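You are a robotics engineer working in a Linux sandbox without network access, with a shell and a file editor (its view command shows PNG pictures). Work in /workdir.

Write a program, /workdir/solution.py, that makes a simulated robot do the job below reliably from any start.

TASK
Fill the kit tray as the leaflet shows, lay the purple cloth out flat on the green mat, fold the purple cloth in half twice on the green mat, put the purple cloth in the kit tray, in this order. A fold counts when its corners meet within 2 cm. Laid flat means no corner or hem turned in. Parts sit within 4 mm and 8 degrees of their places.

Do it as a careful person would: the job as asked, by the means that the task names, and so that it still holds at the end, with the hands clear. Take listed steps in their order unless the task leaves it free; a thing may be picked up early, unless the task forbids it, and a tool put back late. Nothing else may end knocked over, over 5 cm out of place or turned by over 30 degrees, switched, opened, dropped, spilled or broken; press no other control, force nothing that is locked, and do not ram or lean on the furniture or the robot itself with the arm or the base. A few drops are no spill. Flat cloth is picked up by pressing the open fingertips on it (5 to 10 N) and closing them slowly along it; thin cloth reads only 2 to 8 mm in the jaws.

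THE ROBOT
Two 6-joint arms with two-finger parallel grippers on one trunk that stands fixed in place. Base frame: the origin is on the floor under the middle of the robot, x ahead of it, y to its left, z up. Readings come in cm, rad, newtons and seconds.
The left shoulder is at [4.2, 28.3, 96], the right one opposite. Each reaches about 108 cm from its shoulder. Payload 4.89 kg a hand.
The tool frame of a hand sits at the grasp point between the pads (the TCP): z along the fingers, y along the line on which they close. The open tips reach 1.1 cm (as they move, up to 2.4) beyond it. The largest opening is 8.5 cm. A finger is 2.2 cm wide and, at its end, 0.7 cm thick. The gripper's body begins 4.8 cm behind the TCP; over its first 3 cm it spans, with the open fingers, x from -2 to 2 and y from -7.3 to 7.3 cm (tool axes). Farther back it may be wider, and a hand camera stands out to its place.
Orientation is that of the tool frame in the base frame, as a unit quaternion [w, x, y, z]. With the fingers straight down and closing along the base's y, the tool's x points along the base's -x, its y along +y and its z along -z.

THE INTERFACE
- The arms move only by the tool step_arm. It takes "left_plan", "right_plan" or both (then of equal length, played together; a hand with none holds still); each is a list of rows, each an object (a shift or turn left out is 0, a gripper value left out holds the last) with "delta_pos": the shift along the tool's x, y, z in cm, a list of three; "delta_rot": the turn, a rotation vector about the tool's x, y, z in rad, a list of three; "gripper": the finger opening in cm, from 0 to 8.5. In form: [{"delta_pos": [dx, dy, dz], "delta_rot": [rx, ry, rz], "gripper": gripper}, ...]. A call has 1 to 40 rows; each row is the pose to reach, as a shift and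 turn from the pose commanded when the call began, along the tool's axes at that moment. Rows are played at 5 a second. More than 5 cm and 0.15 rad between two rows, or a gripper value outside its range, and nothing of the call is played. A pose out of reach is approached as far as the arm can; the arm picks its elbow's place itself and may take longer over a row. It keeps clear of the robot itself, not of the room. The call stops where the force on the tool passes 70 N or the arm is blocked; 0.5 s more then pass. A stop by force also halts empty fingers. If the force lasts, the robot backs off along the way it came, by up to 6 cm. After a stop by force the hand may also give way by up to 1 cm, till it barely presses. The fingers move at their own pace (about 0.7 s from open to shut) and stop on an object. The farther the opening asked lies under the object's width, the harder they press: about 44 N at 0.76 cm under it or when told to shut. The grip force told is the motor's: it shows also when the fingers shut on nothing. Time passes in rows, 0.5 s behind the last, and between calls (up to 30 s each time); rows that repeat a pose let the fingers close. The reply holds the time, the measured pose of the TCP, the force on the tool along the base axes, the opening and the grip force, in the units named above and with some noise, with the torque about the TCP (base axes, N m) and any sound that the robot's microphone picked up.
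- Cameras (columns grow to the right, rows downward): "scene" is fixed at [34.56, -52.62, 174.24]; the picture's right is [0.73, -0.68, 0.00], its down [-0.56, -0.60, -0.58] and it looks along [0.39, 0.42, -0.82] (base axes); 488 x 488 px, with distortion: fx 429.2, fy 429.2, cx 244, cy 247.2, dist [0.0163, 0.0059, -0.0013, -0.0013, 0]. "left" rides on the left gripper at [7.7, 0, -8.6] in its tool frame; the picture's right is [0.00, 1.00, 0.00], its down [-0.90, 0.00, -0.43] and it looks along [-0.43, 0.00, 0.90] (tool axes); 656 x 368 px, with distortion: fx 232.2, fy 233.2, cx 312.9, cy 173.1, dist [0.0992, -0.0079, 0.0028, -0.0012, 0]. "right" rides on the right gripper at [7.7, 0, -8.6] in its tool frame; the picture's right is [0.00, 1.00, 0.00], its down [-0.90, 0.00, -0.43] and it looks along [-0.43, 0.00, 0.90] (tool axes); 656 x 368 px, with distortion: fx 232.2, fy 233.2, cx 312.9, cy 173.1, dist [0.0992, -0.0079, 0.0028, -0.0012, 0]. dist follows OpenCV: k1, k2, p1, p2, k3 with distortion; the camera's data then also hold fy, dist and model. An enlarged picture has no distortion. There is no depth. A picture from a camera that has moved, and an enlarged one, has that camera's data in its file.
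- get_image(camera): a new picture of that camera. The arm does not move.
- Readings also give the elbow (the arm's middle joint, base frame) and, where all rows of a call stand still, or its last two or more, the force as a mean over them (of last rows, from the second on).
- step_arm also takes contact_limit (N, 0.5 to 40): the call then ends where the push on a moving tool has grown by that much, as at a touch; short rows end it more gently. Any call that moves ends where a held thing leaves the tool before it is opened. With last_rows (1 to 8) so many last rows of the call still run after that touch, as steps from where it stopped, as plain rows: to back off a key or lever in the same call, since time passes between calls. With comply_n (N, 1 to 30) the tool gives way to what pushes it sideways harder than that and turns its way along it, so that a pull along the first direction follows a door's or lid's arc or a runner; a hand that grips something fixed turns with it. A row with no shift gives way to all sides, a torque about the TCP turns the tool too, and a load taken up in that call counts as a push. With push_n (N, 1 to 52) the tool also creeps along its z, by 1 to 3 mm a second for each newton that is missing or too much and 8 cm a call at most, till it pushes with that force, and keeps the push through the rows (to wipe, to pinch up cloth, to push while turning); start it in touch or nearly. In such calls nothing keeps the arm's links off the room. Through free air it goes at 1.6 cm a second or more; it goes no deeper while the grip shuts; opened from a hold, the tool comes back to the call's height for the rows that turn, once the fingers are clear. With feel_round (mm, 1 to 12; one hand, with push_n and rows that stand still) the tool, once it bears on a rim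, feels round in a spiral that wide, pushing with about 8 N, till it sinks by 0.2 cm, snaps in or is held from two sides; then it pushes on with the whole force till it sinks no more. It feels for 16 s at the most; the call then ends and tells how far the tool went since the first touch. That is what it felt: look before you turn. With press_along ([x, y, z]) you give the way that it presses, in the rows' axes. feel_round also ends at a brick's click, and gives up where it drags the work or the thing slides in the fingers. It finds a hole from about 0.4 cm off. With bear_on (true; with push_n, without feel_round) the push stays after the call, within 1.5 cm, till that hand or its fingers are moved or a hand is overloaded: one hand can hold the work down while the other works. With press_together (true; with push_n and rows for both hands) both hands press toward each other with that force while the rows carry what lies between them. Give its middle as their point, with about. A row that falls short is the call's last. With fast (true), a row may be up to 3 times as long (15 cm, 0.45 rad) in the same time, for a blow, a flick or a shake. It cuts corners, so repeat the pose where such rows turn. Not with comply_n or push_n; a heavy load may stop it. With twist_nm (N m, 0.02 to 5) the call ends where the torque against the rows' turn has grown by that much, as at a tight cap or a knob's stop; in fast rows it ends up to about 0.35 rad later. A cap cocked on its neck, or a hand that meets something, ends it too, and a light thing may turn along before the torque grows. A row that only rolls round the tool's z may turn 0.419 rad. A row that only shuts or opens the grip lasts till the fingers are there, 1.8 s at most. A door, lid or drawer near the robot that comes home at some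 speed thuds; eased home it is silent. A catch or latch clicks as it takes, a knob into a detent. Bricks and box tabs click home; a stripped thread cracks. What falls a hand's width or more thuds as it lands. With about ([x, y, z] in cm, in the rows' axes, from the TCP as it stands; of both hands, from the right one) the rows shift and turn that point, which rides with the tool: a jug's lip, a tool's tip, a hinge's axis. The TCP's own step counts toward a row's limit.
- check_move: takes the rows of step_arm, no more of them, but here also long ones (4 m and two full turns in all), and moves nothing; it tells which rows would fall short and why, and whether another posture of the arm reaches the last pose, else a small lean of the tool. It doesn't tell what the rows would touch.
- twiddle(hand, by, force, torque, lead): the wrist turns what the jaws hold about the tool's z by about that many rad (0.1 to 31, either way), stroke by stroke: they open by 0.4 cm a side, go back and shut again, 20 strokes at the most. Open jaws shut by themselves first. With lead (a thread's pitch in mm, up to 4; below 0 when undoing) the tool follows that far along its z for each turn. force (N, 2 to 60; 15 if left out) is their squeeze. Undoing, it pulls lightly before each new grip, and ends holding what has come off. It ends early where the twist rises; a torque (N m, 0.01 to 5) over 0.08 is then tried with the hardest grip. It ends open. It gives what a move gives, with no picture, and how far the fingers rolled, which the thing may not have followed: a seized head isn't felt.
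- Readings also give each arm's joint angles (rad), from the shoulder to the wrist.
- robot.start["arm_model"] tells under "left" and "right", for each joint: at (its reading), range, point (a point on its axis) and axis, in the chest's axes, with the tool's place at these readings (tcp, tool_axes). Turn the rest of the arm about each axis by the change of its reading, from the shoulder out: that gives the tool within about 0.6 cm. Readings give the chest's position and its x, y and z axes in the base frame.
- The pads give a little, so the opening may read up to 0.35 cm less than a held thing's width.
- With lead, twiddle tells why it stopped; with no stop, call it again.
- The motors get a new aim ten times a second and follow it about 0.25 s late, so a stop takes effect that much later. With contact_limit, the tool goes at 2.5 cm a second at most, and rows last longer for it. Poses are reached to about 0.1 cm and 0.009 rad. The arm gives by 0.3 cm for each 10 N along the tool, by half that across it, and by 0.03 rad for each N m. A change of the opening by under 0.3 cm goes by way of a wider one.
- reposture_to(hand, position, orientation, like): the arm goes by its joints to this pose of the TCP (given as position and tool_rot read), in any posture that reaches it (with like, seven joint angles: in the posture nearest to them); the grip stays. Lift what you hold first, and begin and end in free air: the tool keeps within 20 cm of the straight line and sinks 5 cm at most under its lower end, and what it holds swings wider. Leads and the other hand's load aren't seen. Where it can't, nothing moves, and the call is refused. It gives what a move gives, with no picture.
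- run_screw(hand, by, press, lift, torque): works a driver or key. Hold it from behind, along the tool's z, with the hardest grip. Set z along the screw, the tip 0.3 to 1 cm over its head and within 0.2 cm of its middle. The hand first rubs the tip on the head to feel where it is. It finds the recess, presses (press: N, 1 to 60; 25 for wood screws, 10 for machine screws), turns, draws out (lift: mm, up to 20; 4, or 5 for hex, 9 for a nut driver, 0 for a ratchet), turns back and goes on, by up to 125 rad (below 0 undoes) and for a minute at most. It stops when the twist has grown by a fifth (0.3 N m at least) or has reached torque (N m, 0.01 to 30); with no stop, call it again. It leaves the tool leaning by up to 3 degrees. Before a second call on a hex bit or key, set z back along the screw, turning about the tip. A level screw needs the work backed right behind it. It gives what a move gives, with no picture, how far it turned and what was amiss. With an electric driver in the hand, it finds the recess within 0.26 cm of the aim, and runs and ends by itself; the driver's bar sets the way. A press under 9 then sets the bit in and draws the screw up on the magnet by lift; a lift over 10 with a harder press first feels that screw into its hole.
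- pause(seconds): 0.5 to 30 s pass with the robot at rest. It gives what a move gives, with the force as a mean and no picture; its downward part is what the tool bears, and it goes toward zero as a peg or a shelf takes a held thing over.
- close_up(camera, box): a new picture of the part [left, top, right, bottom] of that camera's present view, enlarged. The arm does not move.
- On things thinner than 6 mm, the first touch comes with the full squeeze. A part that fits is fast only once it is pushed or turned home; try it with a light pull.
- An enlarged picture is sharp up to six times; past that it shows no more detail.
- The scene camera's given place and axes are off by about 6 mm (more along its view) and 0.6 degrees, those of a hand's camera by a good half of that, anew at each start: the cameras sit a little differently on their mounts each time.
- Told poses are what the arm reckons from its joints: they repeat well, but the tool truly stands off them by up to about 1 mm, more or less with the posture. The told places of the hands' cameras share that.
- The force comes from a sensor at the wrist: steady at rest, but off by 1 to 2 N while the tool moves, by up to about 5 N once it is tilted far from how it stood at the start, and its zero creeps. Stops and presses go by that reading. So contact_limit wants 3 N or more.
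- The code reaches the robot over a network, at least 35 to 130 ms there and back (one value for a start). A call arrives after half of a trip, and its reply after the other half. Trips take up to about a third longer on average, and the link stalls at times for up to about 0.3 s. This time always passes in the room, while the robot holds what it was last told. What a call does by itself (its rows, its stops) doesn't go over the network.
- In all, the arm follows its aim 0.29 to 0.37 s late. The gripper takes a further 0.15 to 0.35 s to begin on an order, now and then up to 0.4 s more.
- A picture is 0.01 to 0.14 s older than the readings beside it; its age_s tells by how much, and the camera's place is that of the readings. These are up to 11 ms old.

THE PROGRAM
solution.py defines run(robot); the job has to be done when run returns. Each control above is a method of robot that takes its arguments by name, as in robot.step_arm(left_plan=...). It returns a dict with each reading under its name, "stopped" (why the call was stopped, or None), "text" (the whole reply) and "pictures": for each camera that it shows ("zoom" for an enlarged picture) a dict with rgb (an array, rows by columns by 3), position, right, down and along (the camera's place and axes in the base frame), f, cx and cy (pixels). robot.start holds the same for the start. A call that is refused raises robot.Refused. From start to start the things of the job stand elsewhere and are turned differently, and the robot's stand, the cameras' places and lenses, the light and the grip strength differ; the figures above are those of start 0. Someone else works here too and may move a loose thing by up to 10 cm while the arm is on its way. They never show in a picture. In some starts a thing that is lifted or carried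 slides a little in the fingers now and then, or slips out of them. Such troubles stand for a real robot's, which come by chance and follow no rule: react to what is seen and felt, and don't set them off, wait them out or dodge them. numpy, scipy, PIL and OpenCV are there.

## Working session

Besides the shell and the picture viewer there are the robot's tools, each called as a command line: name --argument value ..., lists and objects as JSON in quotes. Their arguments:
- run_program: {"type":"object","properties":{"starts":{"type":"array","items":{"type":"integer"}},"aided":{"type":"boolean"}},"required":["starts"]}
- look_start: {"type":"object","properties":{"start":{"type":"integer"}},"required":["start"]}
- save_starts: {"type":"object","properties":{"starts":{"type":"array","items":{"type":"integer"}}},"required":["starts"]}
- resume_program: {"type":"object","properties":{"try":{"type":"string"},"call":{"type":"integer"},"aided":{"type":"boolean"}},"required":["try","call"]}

Start 0 reads:
time_s: 0.0
left_position: [63.23, 21.14, 99.35]
left_tool_rot: [0.001, 0.0, 1.0, 0.0]
left_contact_force: [0.0, 0.0, 0.0]
left_torque: [0.0, 0.0, 0.0]
left_opening: 8.51
left_grip_force: 0.2
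left_joint angles: [0.127, 0.297, 0.0, 1.614, 1.913, 1.571, 0.127]
left_elbow: [18.3, 39.7, 136.6]
right_position: [57.27, -20.52, 99.07]
right_tool_rot: [0.0, 0.0, 1.0, 0.0]
right_contact_force: [0.0, 0.0, 0.0]
right_torque: [0.0, 0.0, 0.0]
right_opening: 8.51
right_grip_force: 0.0
right_joint angles: [0.154, 0.178, 0.0, 1.772, 1.951, 1.571, 0.154]
right_elbow: [13.3, -40.2, 137.8]
chest position: [0.0, -0.01, 95.99]
chest axes: [[1.0, -0.0004, 0.0], [0.0004, 1.0, 0.0], [0.0, 0.0, 1.0]]
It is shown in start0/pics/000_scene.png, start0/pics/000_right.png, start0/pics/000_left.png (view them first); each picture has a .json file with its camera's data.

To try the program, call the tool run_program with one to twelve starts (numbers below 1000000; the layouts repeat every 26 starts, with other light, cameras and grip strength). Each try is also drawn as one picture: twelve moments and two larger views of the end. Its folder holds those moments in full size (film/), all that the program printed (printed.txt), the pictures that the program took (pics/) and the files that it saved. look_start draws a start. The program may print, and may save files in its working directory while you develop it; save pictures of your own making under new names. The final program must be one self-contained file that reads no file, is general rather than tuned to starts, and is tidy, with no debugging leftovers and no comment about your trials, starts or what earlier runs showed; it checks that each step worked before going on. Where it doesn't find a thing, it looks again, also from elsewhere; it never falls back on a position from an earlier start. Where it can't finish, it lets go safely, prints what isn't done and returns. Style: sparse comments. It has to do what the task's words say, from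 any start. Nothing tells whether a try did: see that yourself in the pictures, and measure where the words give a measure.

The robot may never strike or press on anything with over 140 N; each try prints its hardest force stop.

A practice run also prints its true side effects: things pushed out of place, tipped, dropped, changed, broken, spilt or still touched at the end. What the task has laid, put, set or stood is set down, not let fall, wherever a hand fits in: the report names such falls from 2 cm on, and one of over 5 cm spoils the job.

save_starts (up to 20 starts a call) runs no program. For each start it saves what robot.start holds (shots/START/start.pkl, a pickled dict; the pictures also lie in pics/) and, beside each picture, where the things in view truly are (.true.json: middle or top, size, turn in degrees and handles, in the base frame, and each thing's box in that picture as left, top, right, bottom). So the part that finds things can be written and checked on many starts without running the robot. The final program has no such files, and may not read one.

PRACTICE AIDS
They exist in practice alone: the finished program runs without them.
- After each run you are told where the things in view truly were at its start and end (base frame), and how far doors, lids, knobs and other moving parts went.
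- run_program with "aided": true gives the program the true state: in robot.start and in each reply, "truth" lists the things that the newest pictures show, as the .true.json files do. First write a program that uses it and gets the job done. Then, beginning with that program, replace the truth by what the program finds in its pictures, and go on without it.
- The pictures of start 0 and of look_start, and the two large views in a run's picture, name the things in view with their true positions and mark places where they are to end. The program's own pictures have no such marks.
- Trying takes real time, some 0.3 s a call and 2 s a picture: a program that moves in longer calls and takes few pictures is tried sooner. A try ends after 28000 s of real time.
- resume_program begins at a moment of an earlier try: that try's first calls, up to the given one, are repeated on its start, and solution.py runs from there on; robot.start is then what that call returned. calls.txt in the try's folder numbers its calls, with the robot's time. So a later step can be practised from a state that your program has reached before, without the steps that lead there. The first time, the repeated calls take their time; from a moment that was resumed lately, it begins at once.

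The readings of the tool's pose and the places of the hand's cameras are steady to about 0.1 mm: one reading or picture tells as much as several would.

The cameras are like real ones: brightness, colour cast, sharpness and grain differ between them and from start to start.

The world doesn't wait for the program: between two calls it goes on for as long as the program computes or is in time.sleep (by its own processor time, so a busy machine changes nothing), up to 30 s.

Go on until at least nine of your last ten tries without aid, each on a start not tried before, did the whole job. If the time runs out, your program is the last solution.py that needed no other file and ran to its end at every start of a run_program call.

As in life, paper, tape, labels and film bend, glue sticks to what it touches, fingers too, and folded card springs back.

```bash
cd /workdir && ls -laR . | head -50 && cat start0/pics/*.json && nproc && free -g && python3 -c "import cv2, scipy, numpy; print(cv2.__version__, scipy.__version__, numpy.__version__)"; python3 --version; pip list 2>/dev/null
```

```text
.:
total 16
drwxr-xr-x  4 agent agent 4096 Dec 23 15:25 .
drwxr-xr-x 22 root  root  4096 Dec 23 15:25 ..
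drwxr-xr-x  2 agent agent 4096 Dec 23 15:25 pics
drwxr-xr-x  3 agent agent 4096 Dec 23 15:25 start0

./pics:
total 8
drwxr-xr-x 2 agent agent 4096 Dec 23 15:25 .
drwxr-xr-x 4 agent agent 4096 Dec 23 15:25 ..

./start0:
total 12
drwxr-xr-x 3 agent agent 4096 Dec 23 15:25 .
drwxr-xr-x 4 agent agent 4096 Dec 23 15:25 ..
drwxr-xr-x 2 agent agent 4096 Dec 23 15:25 pics

./start0/pics:
total 968
drwxr-xr-x 2 agent agent   4096 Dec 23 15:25 .
drwxr-xr-x 3 agent agent   4096 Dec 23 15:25 ..
-rw-r--r-- 1 agent agent    274 Jan  1  1970 000_left.json
-rw-r--r-- 1 agent agent 334954 Jan  1  1970 000_left.png
-rw-r--r-- 1 agent agent    275 Jan  1  1970 000_right.json
-rw-r--r-- 1 agent agent 324859 Jan  1  1970 000_right.png
-rw-r--r-- 1 agent agent    275 Jan  1  1970 000_scene.json
-rw-r--r-- 1 agent agent 306598 Jan  1  1970 000_scene.png
{"position": [55.59, 21.15, 108.06], "right": [0.0009, 1.0, -0.0002], "down": [0.9022, -0.0007, 0.4311], "along": [0.4311, -0.0006, -0.9022], "f": 232.2, "cx": 312.9, "cy": 173.1, "fy": 233.2, "dist": [0.0992, -0.0079, 0.0028, -0.0012, 0], "model": "radial", "age_s": 0.041}{"position": [49.64, -20.62, 107.69], "right": [0.0012, 1.0, -0.0003], "down": [0.9028, -0.0011, 0.4302], "along": [0.4302, -0.0008, -0.9028], "f": 232.2, "cx": 312.9, "cy": 173.1, "fy": 233.2, "dist": [0.0992, -0.0079, 0.0028, -0.0012, 0], "model": "radial", "age_s": 0.045}{"position": [34.56, -52.62, 174.24], "right": [0.7313, -0.682, 0.0], "down": [-0.5562, -0.5964, -0.5787], "along": [0.3947, 0.4232, -0.8156], "f": 429.2, "cx": 244.0, "cy": 247.2, "fy": 429.2, "dist": [0.0163, 0.0059, -0.0013, -0.0013, 0], "model": "radial", "age_s": 0.104}2
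               total        used        free      shared  buff/cache   available
Mem:               3           0           3           0           0           3
Swap:              0           0           0
4.12.0 1.16.1 2.3.5
Python 3.13.15
```

View /workdir/start0/pics/000_scene.png

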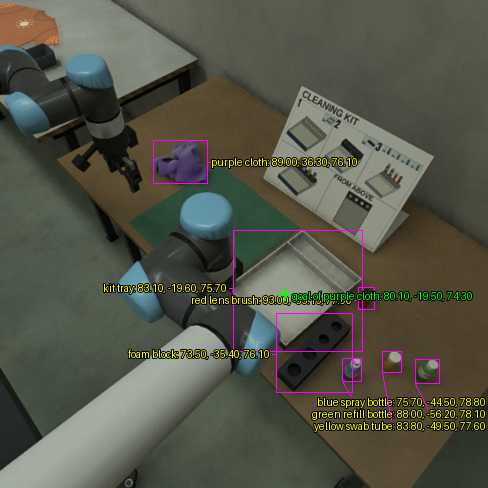

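View /workdir/start0/pics/000_right.png

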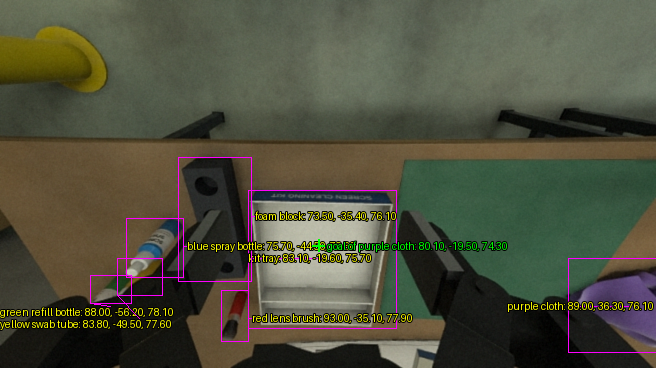

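View /workdir/start0/pics/000_left.png

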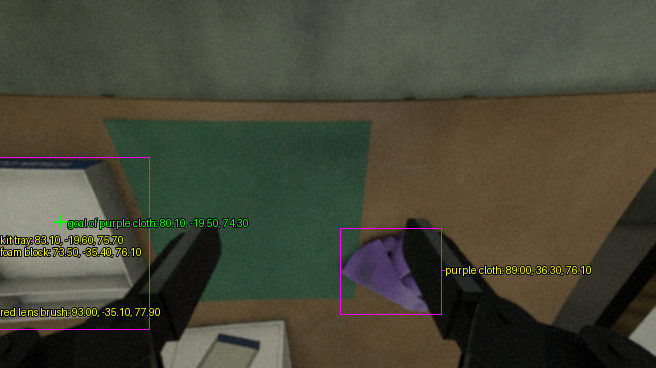

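save_starts --starts '[0,1,2,3,4,5,6,7,8,9,10,11,12]'

```text
shots/0: start.pkl, pics/000_scene.true.json, pics/000_right.true.json, pics/000_left.true.json
shots/1: start.pkl, pics/000_scene.true.json, pics/000_right.true.json, pics/000_left.true.json
shots/2: start.pkl, pics/000_scene.true.json, pics/000_right.true.json, pics/000_left.true.json
shots/3: start.pkl, pics/000_scene.true.json, pics/000_right.true.json, pics/000_left.true.json
shots/4: start.pkl, pics/000_scene.true.json, pics/000_right.true.json, pics/000_left.true.json
shots/5: start.pkl, pics/000_scene.true.json, pics/000_right.true.json, pics/000_left.true.json
shots/6: start.pkl, pics/000_scene.true.json, pics/000_right.true.json, pics/000_left.true.json
shots/7: start.pkl, pics/000_scene.true.json, pics/000_right.true.json, pics/000_left.true.json
shots/8: start.pkl, pics/000_scene.true.json, pics/000_right.true.json, pics/000_left.true.json
shots/9: start.pkl, pics/000_scene.true.json, pics/000_right.true.json, pics/000_left.true.json
shots/10: start.pkl, pics/000_scene.true.json, pics/000_right.true.json, pics/000_left.true.json
shots/11: start.pkl, pics/000_scene.true.json, pics/000_right.true.json, pics/000_left.true.json
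shots/12: start.pkl, pics/000_scene.true.json, pics/000_right.true.json, pics/000_left.true.json
```

look_start --start 1

```text
time_s: 0.0
left_position: [65.06, 13.81, 103.77]
left_tool_rot: [0.0, 0.0, 1.0, 0.0]
left_contact_force: [0.0, 0.0, 0.0]
left_torque: [0.0, 0.0, 0.0]
left_opening: 8.51
left_grip_force: 0.0
left_joint angles: [0.239, 0.375, 0.0, 1.389, 1.765, 1.571, 0.239]
left_elbow: [21.0, 37.62, 135.51]
right_position: [35.82, -66.03, 105.63]
right_tool_rot: [0.0, 0.0, 1.0, 0.0]
right_contact_force: [0.0, 0.0, 0.0]
right_torque: [0.0, 0.0, 0.0]
right_opening: 8.51
right_grip_force: 0.2
right_joint angles: [-1.035, -0.305, 0.0, 2.047, 1.744, 1.571, -1.035]
right_elbow: [0.1, -30.71, 136.49]
chest position: [0.0, 0.01, 95.99]
chest axes: [[1.0, 0.0, 0.0], [0.0, 1.0, 0.0], [0.0, 0.0, 1.0]]
pictures: runs/002_start1/pics/000_scene.png, runs/002_start1/pics/000_right.png, runs/002_start1/pics/000_left.png
```

save_starts --starts '[13,14,15,16,17,18,19,20,21,22,23,24,25]'

```text
shots/13: start.pkl, pics/000_scene.true.json, pics/000_right.true.json, pics/000_left.true.json
shots/14: start.pkl, pics/000_scene.true.json, pics/000_right.true.json, pics/000_left.true.json
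shots/15: start.pkl, pics/000_scene.true.json, pics/000_right.true.json, pics/000_left.true.json
shots/16: start.pkl, pics/000_scene.true.json, pics/000_right.true.json, pics/000_left.true.json
shots/17: start.pkl, pics/000_scene.true.json, pics/000_right.true.json, pics/000_left.true.json
shots/18: start.pkl, pics/000_scene.true.json, pics/000_right.true.json, pics/000_left.true.json
shots/19: start.pkl, pics/000_scene.true.json, pics/000_right.true.json, pics/000_left.true.json
shots/20: start.pkl, pics/000_scene.true.json, pics/000_right.true.json, pics/000_left.true.json
shots/21: start.pkl, pics/000_scene.true.json, pics/000_right.true.json, pics/000_left.true.json
shots/22: start.pkl, pics/000_scene.true.json, pics/000_right.true.json, pics/000_left.true.json
shots/23: start.pkl, pics/000_scene.true.json, pics/000_right.true.json, pics/000_left.true.json
shots/24: start.pkl, pics/000_scene.true.json, pics/000_right.true.json, pics/000_left.true.json
shots/25: start.pkl, pics/000_scene.true.json, pics/000_right.true.json, pics/000_left.true.json
```

```bash
cd /workdir && ls -R shots/0 && cat shots/0/pics/000_scene.true.json && python3 -c "
import pickle
d=pickle.load(open('shots/0/start.pkl','rb'))
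for k,v in d.items():
    if k=='pictures':
        for c,p in v.items():
            print(c,{a:(b.shape if hasattr(b,'shape') else b) for a,b in p.items()})
    else: print(k,repr(v))
"
```

```text
shots/0:
pics
start.pkl

shots/0/pics:
000_left.json
000_left.png
000_left.true.json
000_right.json
000_right.png
000_right.true.json
000_scene.json
000_scene.png
000_scene.true.json
{"time_s": 0.0, "things": [{"name": "kit tray", "centre": [83.1, -19.6, 75.7], "size": [21.6, 28.0, 3.4], "yaw": -91.0, "tilt": 0, "foot_top_z": [74.0, 77.4], "box": [233, 230, 362, 351]}, {"name": "foam block", "centre": [73.5, -35.4, 76.1], "size": [20.7, 5.4, 4.2], "yaw": 2.0, "tilt": 0, "foot_top_z": [74.0, 78.2], "box": [276, 313, 352, 392]}, {"name": "blue spray bottle", "centre": [75.7, -44.5, 78.8], "size": [3.0, 3.0, 9.7], "yaw": -178.0, "tilt": 0, "foot_top_z": [74.0, 83.7], "box": [342, 358, 361, 381]}, {"name": "green refill bottle", "centre": [88.0, -56.2, 78.1], "size": [3.0, 3.0, 8.3], "yaw": -105.0, "tilt": 0, "foot_top_z": [74.0, 82.3], "box": [415, 359, 439, 383]}, {"name": "yellow swab tube", "centre": [83.8, -49.5, 77.6], "size": [2.6, 2.6, 7.2], "yaw": -94.0, "tilt": 0, "foot_top_z": [74.0, 81.2], "box": [382, 351, 401, 372]}, {"name": "red lens brush", "centre": [93.0, -35.1, 77.9], "size": [2.4, 2.4, 7.9], "yaw": -154.0, "tilt": 0, "foot_top_z": [74.0, 81.9], "box": [358, 287, 374, 309]}, {"name": "purple cloth", "centre": [89.0, 36.3, 76.1], "corners": [[90.6, 26.1, 75.6], [98.9, 41.9, 75.5], [82.6, 42.8, 75.8], [83.1, 32.3, 75.7]], "top_z": 80.2, "own_corners": [[81.7, 40.1, 74.2], [86.6, 35.3, 74.1], [83.1, 32.3, 75.7], [95.0, 47.4, 74.1]], "lies_open": 0.24, "box": [153, 140, 207, 183]}, {"name": "green mat", "top": [81.5, 11.5, 74.2], "size": [36.0, 36.0], "yaw": -90.0},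 {"name": "kit tray", "top": [80.1, -19.5, 74.3], "size": [20.8, 21.2], "yaw": -91.0}]}stopped None
text 'time_s: 0.0\nleft_position: [63.23, 21.14, 99.35]\nleft_tool_rot: [0.001, 0.0, 1.0, 0.0]\nleft_contact_force: [0.0, 0.0, 0.0]\nleft_torque: [0.0, 0.0, 0.0]\nleft_opening: 8.51\nleft_grip_force: 0.2\nleft_joint angles: [0.127, 0.297, 0.0, 1.614, 1.913, 1.571, 0.127]\nleft_elbow: [18.3, 39.7, 136.6]\nright_position: [57.27, -20.52, 99.07]\nright_tool_rot: [0.0, 0.0, 1.0, 0.0]\nright_contact_force: [0.0, 0.0, 0.0]\nright_torque: [0.0, 0.0, 0.0]\nright_opening: 8.51\nright_grip_force: 0.0\nright_joint angles: [0.154, 0.178, 0.0, 1.772, 1.951, 1.571, 0.154]\nright_elbow: [13.3, -40.2, 137.8]\nchest position: [0.0, -0.01, 95.99]\nchest axes: [[1.0, -0.0004, 0.0], [0.0004, 1.0, 0.0], [0.0, 0.0, 1.0]]'
time_s 0.0
left_position [63.23, 21.14, 99.35]
left_tool_rot [0.001, 0.0, 1.0, 0.0]
left_contact_force [0.0, 0.0, 0.0]
left_torque [0.0, 0.0, 0.0]
left_opening 8.51
left_grip_force 0.2
left_joint angles [0.127, 0.297, 0.0, 1.614, 1.913, 1.571, 0.127]
left_elbow [18.3, 39.7, 136.6]
right_position [57.27, -20.52, 99.07]
right_tool_rot [0.0, 0.0, 1.0, 0.0]
right_contact_force [0.0, 0.0, 0.0]
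right_torque [0.0, 0.0, 0.0]
right_opening 8.51
right_grip_force 0.0
right_joint angles [0.154, 0.178, 0.0, 1.772, 1.951, 1.571, 0.154]
right_elbow [13.3, -40.2, 137.8]
chest position [0.0, -0.01, 95.99]
chest axes [[1.0, -0.0004, 0.0], [0.0004, 1.0, 0.0], [0.0, 0.0, 1.0]]
scene {'position': (3,), 'right': (3,), 'down': (3,), 'along': (3,), 'f': 429.2, 'cx': 244.0, 'cy': 247.2, 'fy': 429.2, 'dist': (5,), 'model': 'radial', 'age_s': 0.104, 'rgb': (488, 488, 3)}
right {'position': (3,), 'right': (3,), 'down': (3,), 'along': (3,), 'f': 232.2, 'cx': 312.9, 'cy': 173.1, 'fy': 233.2, 'dist': (5,), 'model': 'radial', 'age_s': 0.045, 'rgb': (368, 656, 3)}
left {'position': (3,), 'right': (3,), 'down': (3,), 'along': (3,), 'f': 232.2, 'cx': 312.9, 'cy': 173.1, 'fy': 233.2, 'dist': (5,), 'model': 'radial', 'age_s': 0.041, 'rgb': (368, 656, 3)}
arm_model {'left': {'at': [0.12741, 0.29671, 0.0, 1.6146, 1.91236, 1.57115, 0.12741], 'range': [[-2.96706, 2.96706], [-1.65806, 1.95477], [0.0, 0.0], [0.03491, 2.86234], [-1.15192, 4.76475], [-2.96706, 2.96706], [-3.05433, 3.05433]], 'point': [[6.0, 42.0, 0.0], [4.25, 28.31, 0.0], [4.25, 28.31, 0.0], [18.24, 39.73, 40.64], [54.89, 35.03, 27.55], [53.28, 22.44, 27.55], [63.21, 21.17, 17.56]], 'axis': [[0.0, 0.0, -1.0], [0.127, 0.9919, 0.0], [0.0, 0.0, 0.0], [0.127, 0.9919, 0.0], [-0.127, -0.9919, 0.0], [0.9919, -0.127, 0.001], [-0.001, -0.0002, 1.0]], 'slides': [False, False, False, False, False, False, False], 'tcp': [63.22, 21.17, 3.36], 'tool_axes': [[-1.0, 0.0, -0.001], [0.0, 1.0, 0.0002], [0.001, 0.0002, -1.0]]}, 'right': {'at': [0.15324, 0.1789, 0.0, 1.77203, 1.95058, 1.57045, 0.15359], 'range': [[-2.96706, 2.96706], [-1.65806, 1.95477], [0.0, 0.0], [0.03491, 2.86234], [-1.15192, 4.76475], [-2.96706, 2.96706], [-3.05433, 3.05433]], 'point':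 [[6.0, -42.0, 0.0], [3.89, -28.36, 0.0], [3.89, -28.36, 0.0], [13.37, -40.15, 41.82], [49.34, -34.6, 27.28], [47.41, -22.05, 27.28], [57.28, -20.52, 17.28]], 'axis': [[0.0, 0.0, 1.0], [-0.1526, 0.9883, 0.0], [0.0, 0.0, 0.0], [-0.1526, 0.9883, 0.0], [0.1526, -0.9883, 0.0], [-0.9883, -0.1526, 0.0004], [-0.0004, 0.0002, -1.0]], 'slides': [False, False, False, False, False, False, False], 'tcp': [57.28, -20.52, 3.07], 'tool_axes': [[-1.0, 0.0004, 0.0004], [0.0004, 1.0, 0.0002], [-0.0004, 0.0002, -1.0]]}}
```

View /workdir/runs/002_start1/pics/000_scene.png

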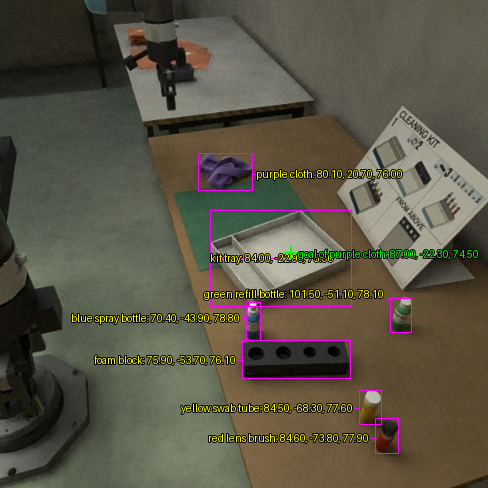

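```bash
cd /workdir && mkdir -p tmp && cat > tmp/mont.py <<'E'
import pickle, numpy as np, cv2, json
ims=[]
for s in range(26):
    d=pickle.load(open(f'shots/{s}/start.pkl','rb'))
    p=d['pictures']['scene']
    im=p['rgb'][:,:,::-1].copy()
    print(s, im.shape, p['position'], p['along'], p['f'], d['pictures']['left']['rgb'].shape, d['pictures']['left']['f'], d['left_position'], d['right_position'], d['chest position'], d['chest axes'][0])
    im=cv2.resize(im,(488,488))
    cv2.putText(im,str(s),(5,25),0,0.9,(0,255,255),2)
    ims.append(im)
while len(ims)%9: ims.append(np.zeros_like(ims[0]))
for k in range(3):
    g=ims[k*9:k*9+9]
    cv2.imwrite(f'tmp/m{k}.png',np.vstack([np.hstack(g[i*3:i*3+3]) for i in range(3)]))
E
python3 tmp/mont.py
python3 - <<'E'
import json
for s in range(26):
    t=json.load(open(f'/workdir/shots/{s}/pics/000_scene.true.json'))['things']
    print('---',s)
    for x in t:
        print('  ',x['name'],x.get('centre',x.get('top')),x.get('size'),x.get('yaw'),x.get('tilt',''),x.get('lies_open',''),x.get('top_z',''),x.get('foot_top_z',''))
E
```

```text
0 (488, 488, 3) [ 34.56 -52.62 174.24] [ 0.3947  0.4232 -0.8156] 429.2 (368, 656, 3) 232.2 [63.23, 21.14, 99.35] [57.27, -20.52, 99.07] [0.0, -0.01, 95.99] [1.0, -0.0004, 0.0]
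1 (488, 488, 3) [  50.94 -103.1   152.73] [ 0.2111  0.7254 -0.6551] 455.0 (368, 656, 3) 232.2 [65.06, 13.81, 103.77] [35.82, -66.03, 105.63] [0.0, 0.01, 95.99] [1.0, 0.0, 0.0]
2 (488, 488, 3) [ 67.32  79.68 150.16] [ 0.0451 -0.7337 -0.6779] 468.2 (368, 656, 3) 232.2 [51.3, 22.66, 107.24] [61.07, -19.97, 104.18] [0.03, 0.03, 96.01] [1.0, -0.0004, 0.0]
3 (488, 488, 3) [ 53.98 -70.88 170.69] [ 0.1836  0.5418 -0.8202] 415.5 (368, 656, 3) 232.2 [61.42, 24.59, 107.51] [55.04, -34.24, 103.86] [-0.04, -0.0, 95.99] [1.0, 0.0, 0.0]
4 (488, 488, 3) [ 41.15 -81.02 166.52] [ 0.2909  0.6092 -0.7377] 460.4 (368, 656, 3) 232.2 [69.67, 33.57, 99.0] [38.31, -62.24, 102.67] [-0.0, -0.01, 96.01] [1.0, -0.0004, 0.0]
5 (488, 488, 3) [ 53.66  27.41 186.5 ] [ 0.2417 -0.2955 -0.9242] 431.8 (368, 656, 3) 232.2 [67.58, 28.76, 107.38] [70.12, -34.23, 101.03] [-0.0, 0.01, 96.0] [1.0, -0.0004, 0.0]
6 (488, 488, 3) [ 27.15 120.62 198.8 ] [ 0.3229 -0.7199 -0.6144] 652.0 (368, 656, 3) 232.2 [52.58, 19.47, 99.66] [63.29, -39.51, 102.51] [0.0, -0.0, 96.01] [1.0, 0.0, 0.0]
7 (488, 488, 3) [ 13.2   62.18 195.83] [ 0.4704 -0.4724 -0.7453] 519.8 (368, 656, 3) 232.2 [63.29, 25.98, 106.5] [69.77, -34.56, 104.41] [0.02, 0.01, 96.01] [1.0, -0.0004, 0.0]
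8 (488, 488, 3) [ 14.77 -96.51 193.79] [ 0.4384  0.5356 -0.7217] 618.1 (368, 656, 3) 232.2 [52.8, 18.79, 106.65] [36.05, -65.98, 98.38] [0.02, 0.01, 96.02] [1.0, -0.0004, 0.0]
9 (488, 488, 3) [ 57.04  48.35 163.7 ] [ 0.3111 -0.5669 -0.7628] 527.1 (368, 656, 3) 232.2 [54.06, 14.83, 103.8] [61.2, -33.92, 101.27] [-0.01, -0.01, 96.0] [1.0, -0.0004, 0.0]
10 (488, 488, 3) [ 55.35 -71.38 159.84] [ 0.3258  0.5985 -0.7318] 458.2 (368, 656, 3) 232.2 [61.98, 32.03, 102.09] [53.41, -17.19, 105.66] [-0.02, -0.03, 96.0] [1.0, -0.0004, 0.0]
11 (488, 488, 3) [ 66.12 -77.5  168.33] [ 0.171   0.5769 -0.7987] 404.1 (368, 656, 3) 232.2 [53.71, 16.14, 104.63] [50.99, -23.32, 106.1] [0.01, -0.0, 95.99] [1.0, -0.0004, 0.0]
12 (488, 488, 3) [ 50.31 -75.61 174.32] [ 0.2559  0.591  -0.765 ] 481.9 (368, 656, 3) 232.2 [67.06, 31.46, 100.62] [41.76, -61.28, 101.22] [-0.01, 0.0, 95.99] [1.0, 0.0, 0.0]
13 (488, 488, 3) [ 69.38  58.07 168.67] [ 0.104  -0.5491 -0.8293] 465.2 (368, 656, 3) 232.2 [59.75, 27.63, 108.63] [61.98, -32.35, 105.91] [-0.01, 0.0, 96.01] [1.0, -0.0004, 0.0]
14 (488, 488, 3) [ 71.83  68.85 149.56] [ 0.0051 -0.755  -0.6557] 473.9 (368, 656, 3) 232.2 [53.68, 16.14, 102.23] [57.85, -36.09, 106.87] [0.01, -0.01, 95.99] [1.0, 0.0, 0.0]
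15 (488, 488, 3) [ 54.4   54.34 173.33] [ 0.2298 -0.5184 -0.8237] 484.4 (368, 656, 3) 232.2 [63.49, 36.28, 98.33] [70.29, -30.16, 100.93] [0.01, -0.0, 95.99] [1.0, -0.0004, 0.0]
16 (488, 488, 3) [ 32.4  -95.42 199.46] [ 0.2718  0.6091 -0.745 ] 652.0 (368, 656, 3) 232.2 [65.55, 30.05, 102.54] [39.68, -60.58, 108.68] [0.02, -0.01, 96.0] [1.0, 0.0, 0.0]
17 (488, 488, 3) [ 56.77 -97.56 185.28] [ 0.2389  0.6345 -0.7351] 602.4 (368, 656, 3) 232.2 [54.23, 14.25, 102.15] [60.47, -23.26, 106.63] [-0.0, 0.0, 96.02] [1.0, -0.0004, 0.0]
18 (488, 488, 3) [ 86.56 -88.91 139.42] [-0.0352  0.8127 -0.5816] 459.1 (368, 656, 3) 232.2 [59.81, 30.3, 102.37] [70.89, -30.8, 101.69] [-0.01, -0.01, 95.99] [1.0, -0.0004, 0.0]
19 (488, 488, 3) [ 19.3  -79.45 144.99] [ 0.5328  0.5694 -0.626 ] 407.1 (368, 656, 3) 232.2 [54.71, 12.34, 100.15] [66.3, -30.02, 106.71] [0.01, -0.01, 95.98] [1.0, -0.0004, 0.0]
20 (488, 488, 3) [ 56.5   57.93 169.69] [ 0.2519 -0.5959 -0.7625] 501.8 (368, 656, 3) 232.2 [53.86, 15.48, 107.86] [40.03, -64.85, 100.22] [-0.01, 0.01, 96.01] [1.0, 0.0, 0.0]
21 (488, 488, 3) [ 48.82 -87.94 159.02] [ 0.2472  0.6854 -0.685 ] 440.5 (368, 656, 3) 232.2 [67.87, 31.51, 101.45] [40.16, -59.03, 102.52] [0.0, 0.01, 96.0] [1.0, -0.0004, 0.0]
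22 (488, 488, 3) [ 34.96 -88.25 140.58] [ 0.3959  0.6924 -0.6032] 406.8 (368, 656, 3) 232.2 [62.0, 31.4, 102.63] [70.83, -27.75, 100.3] [-0.01, 0.0, 95.99] [1.0, -0.0004, 0.0]
23 (488, 488, 3) [ 37.06 -67.69 172.83] [ 0.3594  0.5433 -0.7587] 428.8 (368, 656, 3) 232.2 [55.42, 27.5, 105.15] [41.39, -58.81, 101.73] [0.02, 0.01, 96.01] [1.0, -0.0004, 0.0]
24 (488, 488, 3) [ 46.27  98.71 183.08] [ 0.3393 -0.6398 -0.6895] 652.0 (368, 656, 3) 232.2 [59.71, 22.65, 103.31] [64.31, -23.85, 103.79] [-0.01, -0.01, 96.0] [1.0, -0.0004, 0.0]
25 (488, 488, 3) [ 50.58 -73.89 155.65] [ 0.3677  0.6181 -0.6948] 462.8 (368, 656, 3) 232.2 [64.46, 22.88, 106.07] [58.39, -29.78, 107.33] [0.0, -0.0, 95.99] [1.0, -0.0004, 0.0]
--- 0
   kit tray [83.1, -19.6, 75.7] [21.6, 28.0, 3.4] -91.0 0   [74.0, 77.4]
   foam block [73.5, -35.4, 76.1] [20.7, 5.4, 4.2] 2.0 0   [74.0, 78.2]
   blue spray bottle [75.7, -44.5, 78.8] [3.0, 3.0, 9.7] -178.0 0   [74.0, 83.7]
   green refill bottle [88.0, -56.2, 78.1] [3.0, 3.0, 8.3] -105.0 0   [74.0, 82.3]
   yellow swab tube [83.8, -49.5, 77.6] [2.6, 2.6, 7.2] -94.0 0   [74.0, 81.2]
   red lens brush [93.0, -35.1, 77.9] [2.4, 2.4, 7.9] -154.0 0   [74.0, 81.9]
   purple cloth [89.0, 36.3, 76.1] None None  0.24 80.2 
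   green mat [81.5, 11.5, 74.2] [36.0, 36.0] -90.0    
   kit tray [80.1, -19.5, 74.3] [20.8, 21.2] -91.0    
--- 1
   kit tray [84.0, -22.9, 75.9] [21.6, 28.0, 3.4] 103.0 1   [74.0, 77.8]
   foam block [75.9, -53.7, 76.1] [20.7, 5.4, 4.2] -15.0 0   [74.0, 78.2]
   blue spray bottle [70.4, -43.9, 78.8] [3.0, 3.0, 9.7] 166.0 0   [74.0, 83.7]
   green refill bottle [101.5, -51.1, 78.1] [3.0, 3.0, 8.3] -144.0 0   [74.0, 82.3]
   yellow swab tube [84.5, -68.3, 77.6] [2.6, 2.6, 7.2] 148.0 0   [74.0, 81.2]
   red lens brush [84.6, -73.8, 77.9] [2.4, 2.4, 7.9] 101.0 0   [74.0, 81.9]
   purple cloth [80.1, 20.7, 76.0] None None  0.24 79.8 
   green mat [81.5, -3.5, 74.2] [36.0, 36.0] -90.0    
   kit tray [87.0, -22.3, 74.5] [20.8, 21.2] 103.0    
--- 2
   kit tray [82.8, -11.1, 75.9] [21.6, 28.0, 3.4] 114.0 1   [74.0, 77.7]
   foam block [89.3, -39.9, 76.1] [20.7, 5.4, 4.2] -180.0 0   [74.0, 78.2]
   blue spray bottle [64.7, -46.7, 78.8] [3.0, 3.0, 9.7] -10.0 0   [74.0, 83.7]
   green refill bottle [84.7, -47.3, 78.1] [3.0, 3.0, 8.3] 45.0 0   [74.0, 82.3]
   yellow swab tube [72.6, -38.9, 77.6] [2.6, 2.6, 7.2] 111.0 0   [74.0, 81.2]
   red lens brush [71.8, -51.4, 77.9] [2.4, 2.4, 7.9] 143.0 0   [74.0, 81.9]
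   purple cloth [85.3, 40.8, 76.1] None None  0.28 80.3 
   green mat [81.5, 11.5, 74.2] [36.0, 36.0] -90.0    
   kit tray [85.5, -9.9, 74.5] [20.8, 21.2] 114.0    
--- 3
   kit tray [78.3, -19.9, 75.9] [21.6, 28.0, 3.4] -176.0 1   [74.0, 77.7]
   foam block [84.4, -50.6, 76.1] [20.7, 5.4, 4.2] -13.0 0   [74.0, 78.2]
   blue spray bottle [83.4, -61.6, 78.8] [3.0, 3.0, 9.7] 119.0 0   [74.0, 83.7]
   green refill bottle [66.2, -38.6, 78.1] [3.0, 3.0, 8.3] -152.0 0   [74.0, 82.3]
   yellow swab tube [65.3, -49.9, 77.6] [2.6, 2.6, 7.2] -24.0 0   [74.0, 81.2]
   red lens brush [65.7, -54.3, 77.9] [2.4, 2.4, 7.9] 0.0 0   [74.0, 81.9]
   purple cloth [85.3, 29.1, 76.4] None None  0.22 80.1 
   green mat [81.5, 1.5, 74.2] [36.0, 36.0] -90.0    
   kit tray [78.1, -16.9, 74.5] [20.8, 21.2] -176.0    
--- 4
   kit tray [80.1, -14.8, 75.9] [21.6, 28.0, 3.4] 177.0 1   [74.0, 77.7]
   foam block [77.0, -37.9, 76.1] [20.7, 5.4, 4.2] 173.0 0   [74.0, 78.2]
   blue spray bottle [95.4, -39.1, 78.8] [3.0, 3.0, 9.7] -38.0 0   [74.0, 83.7]
   green refill bottle [81.2, -46.7, 78.1] [3.0, 3.0, 8.3] -132.0 0   [74.0, 82.3]
   yellow swab tube [90.1, -48.1, 77.6] [2.6, 2.6, 7.2] -105.0 0   [74.0, 81.2]
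   red lens brush [77.9, -61.6, 77.9] [2.4, 2.4, 7.9] -10.0 0   [74.0, 81.9]
   purple cloth [83.8, 37.0, 76.1] None None  0.33 80.8 
   green mat [81.5, 6.5, 74.2] [36.0, 36.0] -90.0    
   kit tray [80.2, -11.8, 74.5] [20.8, 21.2] 177.0    
--- 5
   kit tray [81.2, -8.5, 75.9] [21.6, 28.0, 3.4] 110.0 1   [74.0, 77.8]
   foam block [86.5, -37.7, 76.1] [20.7, 5.4, 4.2] 3.0 0   [74.0, 78.2]
   blue spray bottle [92.5, -46.3, 78.8] [3.0, 3.0, 9.7] 159.0 0   [74.0, 83.7]
   green refill bottle [77.7, -29.2, 78.1] [3.0, 3.0, 8.3] 95.0 0   [74.0, 82.3]
   yellow swab tube [81.2, -50.4, 77.6] [2.6, 2.6, 7.2] 124.0 0   [74.0, 81.2]
   red lens brush [72.6, -40.9, 77.9] [2.4, 2.4, 7.9] 169.0 0   [74.0, 81.9]
   purple cloth [80.6, 42.7, 76.3] None None  0.23 80.0 
   green mat [81.5, 11.5, 74.2] [36.0, 36.0] -90.0    
   kit tray [84.0, -7.4, 74.5] [20.8, 21.2] 110.0    
--- 6
   kit tray [81.6, -23.1, 75.8] [21.6, 28.0, 3.4] 176.0 1   [74.0, 77.7]
   foam block [87.8, -43.1, 76.1] [20.7, 5.4, 4.2] 3.0 0   [74.0, 78.2]
   blue spray bottle [79.2, -61.2, 78.8] [3.0, 3.0, 9.7] -107.0 0   [74.0, 83.7]
   green refill bottle [69.6, -61.8, 78.1] [3.0, 3.0, 8.3] -154.0 0   [74.0, 82.3]
   yellow swab tube [96.4, -51.4, 77.6] [2.6, 2.6, 7.2] 51.0 0   [74.0, 81.2]
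   red lens brush [70.1, -43.0, 77.9] [2.4, 2.4, 7.9] 143.0 0   [74.0, 81.9]
   purple cloth [89.6, 30.1, 75.9] None None  0.35 79.8 
   green mat [81.5, 1.5, 74.2] [36.0, 36.0] -90.0    
   kit tray [81.9, -20.1, 74.5] [20.8, 21.2] 176.0    
--- 7
   kit tray [84.6, -15.1, 75.8] [21.6, 28.0, 3.4] 99.0 1   [74.0, 77.6]
   foam block [85.0, -50.7, 76.1] [20.7, 5.4, 4.2] -173.0 0   [74.0, 78.2]
   blue spray bottle [85.1, -41.9, 78.8] [3.0, 3.0, 9.7] -165.0 0   [74.0, 83.7]
   green refill bottle [99.0, -45.8, 78.1] [3.0, 3.0, 8.3] -97.0 0   [74.0, 82.3]
   yellow swab tube [68.6, -37.4, 77.6] [2.6, 2.6, 7.2] 116.0 0   [74.0, 81.2]
   red lens brush [74.1, -33.8, 77.9] [2.4, 2.4, 7.9] 97.0 0   [74.0, 81.9]
   purple cloth [89.3, 40.3, 76.0] None None  0.31 79.9 
   green mat [81.5, 11.5, 74.2] [36.0, 36.0] -90.0    
   kit tray [87.5, -14.6, 74.5] [20.8, 21.2] 99.0    
--- 8
   kit tray [92.2, -25.0, 75.9] [21.6, 28.0, 3.4] 104.0 1   [74.0, 77.7]
   foam block [88.5, -46.5, 76.1] [20.7, 5.4, 4.2] 8.0 0   [74.0, 78.2]
   blue spray bottle [71.2, -57.0, 78.8] [3.0, 3.0, 9.7] 175.0 0   [74.0, 83.7]
   green refill bottle [86.1, -57.2, 78.1] [3.0, 3.0, 8.3] -169.0 0   [74.0, 82.3]
   yellow swab tube [91.9, -56.3, 77.6] [2.6, 2.6, 7.2] 34.0 0   [74.0, 81.2]
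   red lens brush [79.8, -65.7, 77.9] [2.4, 2.4, 7.9] 72.0 0   [74.0, 81.9]
   purple cloth [85.7, 20.5, 76.2] None None  0.25 80.7 
   green mat [86.5, -3.5, 74.2] [36.0, 36.0] -90.0    
   kit tray [95.1, -24.3, 74.5] [20.8, 21.2] 104.0    
--- 9
   kit tray [86.0, -27.0, 75.9] [21.6, 28.0, 3.4] 146.0 0   [74.0, 77.7]
   foam block [108.1, -55.8, 76.1] [20.7, 5.4, 4.2] -23.0 0   [74.0, 78.2]
   blue spray bottle [86.4, -73.0, 78.8] [3.0, 3.0, 9.7] -39.0 0   [74.0, 83.7]
   green refill bottle [88.2, -66.2, 78.1] [3.0, 3.0, 8.3] -16.0 0   [74.0, 82.3]
   yellow swab tube [88.2, -49.9, 77.6] [2.6, 2.6, 7.2] 122.0 0   [74.0, 81.2]
   red lens brush [79.5, -66.4, 77.9] [2.4, 2.4, 7.9] 105.0 0   [74.0, 81.9]
   purple cloth [83.0, 25.0, 76.0] None None  0.25 79.5 
   green mat [86.5, -3.5, 74.2] [36.0, 36.0] -90.0    
   kit tray [87.7, -24.5, 74.5] [20.8, 21.2] 146.0    
--- 10
   kit tray [80.8, -15.5, 75.8] [21.6, 28.0, 3.4] -90.0 1   [74.0, 77.6]
   foam block [94.9, -37.6, 76.1] [20.7, 5.4, 4.2] -14.0 0   [74.0, 78.2]
   blue spray bottle [65.8, -41.1, 78.8] [3.0, 3.0, 9.7] 95.0 0   [74.0, 83.7]
   green refill bottle [84.2, -49.4, 78.1] [3.0, 3.0, 8.3] 51.0 0   [74.0, 82.3]
   yellow swab tube [75.4, -43.2, 77.6] [2.6, 2.6, 7.2] 45.0 0   [74.0, 81.2]
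   red lens brush [97.1, -49.8, 77.9] [2.4, 2.4, 7.9] -92.0 0   [74.0, 81.9]
   purple cloth [82.0, 40.8, 75.8] None None  0.31 79.4 
   green mat [81.5, 11.5, 74.2] [36.0, 36.0] -90.0    
   kit tray [77.8, -15.5, 74.4] [20.8, 21.2] -90.0    
--- 11
   kit tray [82.8, -16.5, 75.9] [21.6, 28.0, 3.4] -127.0 1   [74.0, 77.7]
   foam block [88.7, -40.3, 76.1] [20.7, 5.4, 4.2] 12.0 0   [74.0, 78.2]
   blue spray bottle [79.5, -60.9, 78.8] [3.0, 3.0, 9.7] -175.0 0   [74.0, 83.7]
   green refill bottle [91.4, -60.0, 78.1] [3.0, 3.0, 8.3] 158.0 0   [74.0, 82.3]
   yellow swab tube [85.7, -54.0, 77.6] [2.6, 2.6, 7.2] 23.0 0   [74.0, 81.2]
   red lens brush [65.1, -39.0, 77.9] [2.4, 2.4, 7.9] -134.0 0   [74.0, 81.9]
   purple cloth [77.8, 31.9, 75.9] None None  0.27 79.3 
   green mat [81.5, 6.5, 74.2] [36.0, 36.0] -90.0    
   kit tray [80.4, -14.7, 74.5] [20.8, 21.2] -127.0    
--- 12
   kit tray [91.4, -17.0, 75.8] [21.6, 28.0, 3.4] 76.0 0   [74.0, 77.6]
   foam block [69.8, -36.9, 76.1] [20.7, 5.4, 4.2] 95.0 0   [74.0, 78.2]
   blue spray bottle [78.1, -42.4, 78.8] [3.0, 3.0, 9.7] -17.0 0   [74.0, 83.7]
   green refill bottle [87.5, -39.6, 78.1] [3.0, 3.0, 8.3] -91.0 0   [74.0, 82.3]
   yellow swab tube [98.0, -40.0, 77.6] [2.6, 2.6, 7.2] -172.0 0   [74.0, 81.2]
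   red lens brush [85.5, -49.3, 77.9] [2.4, 2.4, 7.9] -161.0 0   [74.0, 81.9]
   purple cloth [83.5, 44.8, 76.0] None None  0.26 80.0 
   green mat [86.5, 11.5, 74.2] [36.0, 36.0] -90.0    
   kit tray [94.3, -17.7, 74.4] [20.8, 21.2] 76.0    
--- 13
   kit tray [87.0, -13.3, 75.9] [21.6, 28.0, 3.4] 0.0 1   [74.0, 77.8]
   foam block [79.3, -53.4, 76.1] [20.7, 5.4, 4.2] -108.0 0   [74.0, 78.2]
   blue spray bottle [67.1, -36.4, 78.8] [3.0, 3.0, 9.7] -63.0 0   [74.0, 83.7]
   green refill bottle [66.3, -46.9, 78.1] [3.0, 3.0, 8.3] 156.0 0   [74.0, 82.3]
   yellow swab tube [79.3, -36.0, 77.6] [2.6, 2.6, 7.2] 73.0 0   [74.0, 81.2]
   red lens brush [85.7, -37.6, 77.9] [2.4, 2.4, 7.9] -118.0 0   [74.0, 81.9]
   purple cloth [85.3, 35.1, 76.2] None None  0.22 79.9 
   green mat [81.5, 6.5, 74.2] [36.0, 36.0] -90.0    
   kit tray [86.9, -16.3, 74.5] [20.8, 21.2] 0.0    
--- 14
   kit tray [78.1, -26.5, 75.8] [21.6, 28.0, 3.4] -177.0 1   [74.0, 77.7]
   foam block [93.5, -48.6, 76.1] [20.7, 5.4, 4.2] 177.0 0   [74.0, 78.2]
   blue spray bottle [74.2, -52.7, 78.8] [3.0, 3.0, 9.7] 91.0 0   [74.0, 83.7]
   green refill bottle [82.1, -58.8, 78.1] [3.0, 3.0, 8.3] 39.0 0   [74.0, 82.3]
   yellow swab tube [73.6, -58.1, 77.6] [2.6, 2.6, 7.2] -42.0 0   [74.0, 81.2]
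   red lens brush [104.2, -61.5, 77.9] [2.4, 2.4, 7.9] 98.0 0   [74.0, 81.9]
   purple cloth [78.4, 27.0, 75.8] None None  0.36 80.8 
   green mat [81.5, -3.5, 74.2] [36.0, 36.0] -90.0    
   kit tray [77.9, -23.5, 74.5] [20.8, 21.2] -177.0    
--- 15
   kit tray [85.4, -10.5, 75.9] [21.6, 28.0, 3.4] 139.0 1   [74.0, 77.7]
   foam block [76.7, -54.0, 76.1] [20.7, 5.4, 4.2] 10.0 0   [74.0, 78.2]
   blue spray bottle [73.7, -44.2, 78.8] [3.0, 3.0, 9.7] 12.0 0   [74.0, 83.7]
   green refill bottle [68.8, -34.2, 78.1] [3.0, 3.0, 8.3] 68.0 0   [74.0, 82.3]
   yellow swab tube [90.9, -39.3, 77.6] [2.6, 2.6, 7.2] -157.0 0   [74.0, 81.2]
   red lens brush [97.9, -51.9, 77.9] [2.4, 2.4, 7.9] 10.0 0   [74.0, 81.9]
   purple cloth [78.4, 35.9, 76.2] None None  0.26 79.8 
   green mat [81.5, 11.5, 74.2] [36.0, 36.0] -90.0    
   kit tray [87.3, -8.3, 74.5] [20.8, 21.2] 139.0    
--- 16
   kit tray [77.8, -11.9, 75.8] [21.6, 28.0, 3.4] -173.0 1   [74.0, 77.7]
   foam block [97.5, -27.1, 76.1] [20.7, 5.4, 4.2] -101.0 0   [74.0, 78.2]
   blue spray bottle [79.5, -44.0, 78.8] [3.0, 3.0, 9.7] 18.0 0   [74.0, 83.7]
   green refill bottle [85.3, -53.9, 78.1] [3.0, 3.0, 8.3] 29.0 0   [74.0, 82.3]
   yellow swab tube [88.0, -35.9, 77.6] [2.6, 2.6, 7.2] -130.0 0   [74.0, 81.2]
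   red lens brush [70.7, -44.5, 77.9] [2.4, 2.4, 7.9] 89.0 0   [74.0, 81.9]
   purple cloth [84.4, 37.4, 75.9] None None  0.24 79.8 
   green mat [81.5, 11.5, 74.2] [36.0, 36.0] -90.0    
   kit tray [77.4, -8.9, 74.5] [20.8, 21.2] -173.0    
--- 17
   kit tray [84.8, -20.5, 75.8] [21.6, 28.0, 3.4] 75.0 0   [74.0, 77.6]
   foam block [78.4, -42.1, 76.1] [20.7, 5.4, 4.2] -1.0 0   [74.0, 78.2]
   blue spray bottle [72.3, -48.8, 78.8] [3.0, 3.0, 9.7] -160.0 0   [74.0, 83.7]
   green refill bottle [97.6, -41.0, 78.1] [3.0, 3.0, 8.3] -128.0 0   [74.0, 82.3]
   yellow swab tube [79.0, -48.8, 77.6] [2.6, 2.6, 7.2] 29.0 0   [74.0, 81.2]
   red lens brush [91.7, -46.5, 77.9] [2.4, 2.4, 7.9] 93.0 0   [74.0, 81.9]
   purple cloth [79.1, 31.5, 76.2] None None  0.26 80.0 
   green mat [81.5, 6.5, 74.2] [36.0, 36.0] -90.0    
   kit tray [87.7, -21.3, 74.5] [20.8, 21.2] 75.0    
--- 18
   kit tray [81.1, -12.2, 75.8] [21.6, 28.0, 3.4] -115.0 1   [74.0, 77.7]
   foam block [78.7, -38.7, 76.1] [20.7, 5.4, 4.2] 2.0 0   [74.0, 78.2]
   blue spray bottle [82.7, -46.5, 78.8] [3.0, 3.0, 9.7] 166.0 0   [74.0, 83.7]
   green refill bottle [65.0, -37.5, 78.1] [3.0, 3.0, 8.3] 78.0 0   [74.0, 82.3]
   yellow swab tube [98.9, -45.9, 77.6] [2.6, 2.6, 7.2] 74.0 0   [74.0, 81.2]
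   red lens brush [68.0, -51.1, 77.9] [2.4, 2.4, 7.9] -179.0 0   [74.0, 81.9]
   purple cloth [79.8, 41.8, 76.1] None None  0.24 80.3 
   green mat [81.5, 11.5, 74.2] [36.0, 36.0] -90.0    
   kit tray [78.4, -10.9, 74.5] [20.8, 21.2] -115.0    
--- 19
   kit tray [83.8, -26.2, 75.8] [21.6, 28.0, 3.4] 173.0 0   [74.0, 77.6]
   foam block [82.5, -46.0, 76.1] [20.7, 5.4, 4.2] 2.0 0   [74.0, 78.2]
   blue spray bottle [83.3, -61.0, 78.8] [3.0, 3.0, 9.7] -163.0 0   [74.0, 83.7]
   green refill bottle [71.5, -63.8, 78.1] [3.0, 3.0, 8.3] -101.0 0   [74.0, 82.3]
   yellow swab tube [107.9, -46.4, 77.6] [2.6, 2.6, 7.2] -122.0 0   [74.0, 81.2]
   red lens brush [90.2, -55.1, 77.9] [2.4, 2.4, 7.9] -16.0 0   [74.0, 81.9]
   purple cloth [82.7, 23.5, 76.3] None None  0.21 80.7 
   green mat [81.5, 1.5, 74.2] [36.0, 36.0] -90.0    
   kit tray [84.1, -23.3, 74.5] [20.8, 21.2] 173.0    
--- 20
   kit tray [88.7, -22.4, 75.8] [21.6, 28.0, 3.4] -67.0 1   [74.0, 77.7]
   foam block [70.8, -50.8, 76.1] [20.7, 5.4, 4.2] 91.0 0   [74.0, 78.2]
   blue spray bottle [84.9, -49.1, 78.8] [3.0, 3.0, 9.7] -167.0 0   [74.0, 83.7]
   green refill bottle [93.3, -63.6, 78.1] [3.0, 3.0, 8.3] 150.0 0   [74.0, 82.3]
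   yellow swab tube [87.9, -54.6, 77.6] [2.6, 2.6, 7.2] -119.0 0   [74.0, 81.2]
   red lens brush [90.2, -46.4, 77.9] [2.4, 2.4, 7.9] 48.0 0   [74.0, 81.9]
   purple cloth [74.7, 29.3, 76.0] None None  0.26 80.2 
   green mat [81.5, 1.5, 74.2] [36.0, 36.0] -90.0    
   kit tray [86.0, -23.6, 74.5] [20.8, 21.2] -67.0    
--- 21
   kit tray [81.1, -4.6, 75.9] [21.6, 28.0, 3.4] 93.0 1   [74.0, 77.7]
   foam block [88.3, -26.5, 76.1] [20.7, 5.4, 4.2] -15.0 0   [74.0, 78.2]
   blue spray bottle [65.6, -37.9, 78.8] [3.0, 3.0, 9.7] 38.0 0   [74.0, 83.7]
   green refill bottle [93.7, -41.5, 78.1] [3.0, 3.0, 8.3] 169.0 0   [74.0, 82.3]
   yellow swab tube [69.7, -48.7, 77.6] [2.6, 2.6, 7.2] -112.0 0   [74.0, 81.2]
   red lens brush [88.5, -45.0, 77.9] [2.4, 2.4, 7.9] -136.0 0   [74.0, 81.9]
   purple cloth [81.4, 46.7, 76.0] None None  0.29 80.0 
   green mat [81.5, 16.5, 74.2] [36.0, 36.0] -90.0    
   kit tray [84.1, -4.5, 74.5] [20.8, 21.2] 93.0    
--- 22
   kit tray [85.1, -15.5, 75.9] [21.6, 28.0, 3.4] -107.0 1   [74.0, 77.7]
   foam block [92.5, -41.9, 76.1] [20.7, 5.4, 4.2] -31.0 0   [74.0, 78.2]
   blue spray bottle [67.9, -34.8, 78.8] [3.0, 3.0, 9.7] 30.0 0   [74.0, 83.7]
   green refill bottle [79.5, -58.3, 78.1] [3.0, 3.0, 8.3] -20.0 0   [74.0, 82.3]
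   yellow swab tube [77.2, -47.8, 77.6] [2.6, 2.6, 7.2] -18.0 0   [74.0, 81.2]
   red lens brush [95.7, -57.2, 77.9] [2.4, 2.4, 7.9] 110.0 0   [74.0, 81.9]
   purple cloth [79.4, 34.5, 76.4] None None  0.23 79.8 
   green mat [81.5, 6.5, 74.2] [36.0, 36.0] -90.0    
   kit tray [82.2, -14.6, 74.5] [20.8, 21.2] -107.0    
--- 23
   kit tray [86.1, -3.1, 75.9] [21.6, 28.0, 3.4] 150.0 1   [74.0, 77.8]
   foam block [78.4, -29.2, 76.1] [20.7, 5.4, 4.2] -171.0 0   [74.0, 78.2]
   blue spray bottle [69.4, -47.8, 78.8] [3.0, 3.0, 9.7] 34.0 0   [74.0, 83.7]
   green refill bottle [83.3, -53.3, 78.1] [3.0, 3.0, 8.3] 23.0 0   [74.0, 82.3]
   yellow swab tube [101.0, -41.7, 77.6] [2.6, 2.6, 7.2] 137.0 0   [74.0, 81.2]
   red lens brush [95.4, -33.9, 77.9] [2.4, 2.4, 7.9] -68.0 0   [74.0, 81.9]
   purple cloth [80.2, 43.7, 76.1] None None  0.27 80.0 
   green mat [81.5, 16.5, 74.2] [36.0, 36.0] -90.0    
   kit tray [87.6, -0.5, 74.5] [20.8, 21.2] 150.0    
--- 24
   kit tray [84.5, -14.5, 75.7] [21.6, 28.0, 3.4] -90.0 0   [74.0, 77.4]
   foam block [93.0, -30.8, 76.1] [20.7, 5.4, 4.2] 175.0 0   [74.0, 78.2]
   blue spray bottle [88.7, -38.5, 78.8] [3.0, 3.0, 9.7] -26.0 0   [74.0, 83.7]
   green refill bottle [70.3, -30.9, 78.1] [3.0, 3.0, 8.3] -7.0 0   [74.0, 82.3]
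   yellow swab tube [84.6, -49.3, 77.6] [2.6, 2.6, 7.2] 95.0 0   [74.0, 81.2]
   red lens brush [100.6, -43.7, 77.9] [2.4, 2.4, 7.9] 56.0 0   [74.0, 81.9]
   purple cloth [83.6, 47.4, 76.2] None None  0.24 80.2 
   green mat [86.5, 16.5, 74.2] [36.0, 36.0] -90.0    
   kit tray [81.5, -14.5, 74.3] [20.8, 21.2] -90.0    
--- 25
   kit tray [85.3, -16.8, 75.8] [21.6, 28.0, 3.4] 177.0 0   [74.0, 77.6]
   foam block [88.1, -37.2, 76.1] [20.7, 5.4, 4.2] 0.0 0   [74.0, 78.2]
   blue spray bottle [74.0, -44.1, 78.8] [3.0, 3.0, 9.7] 128.0 0   [74.0, 83.7]
   green refill bottle [91.7, -45.4, 78.1] [3.0, 3.0, 8.3] -66.0 0   [74.0, 82.3]
   yellow swab tube [73.8, -34.8, 77.6] [2.6, 2.6, 7.2] 16.0 0   [74.0, 81.2]
   red lens brush [79.2, -50.5, 77.9] [2.4, 2.4, 7.9] -142.0 0   [74.0, 81.9]
   purple cloth [94.0, 36.6, 75.7] None None  0.34 79.8 
   green mat [86.5, 11.5, 74.2] [36.0, 36.0] -90.0    
   kit tray [85.5, -13.8, 74.5] [20.8, 21.2] 177.0    
```

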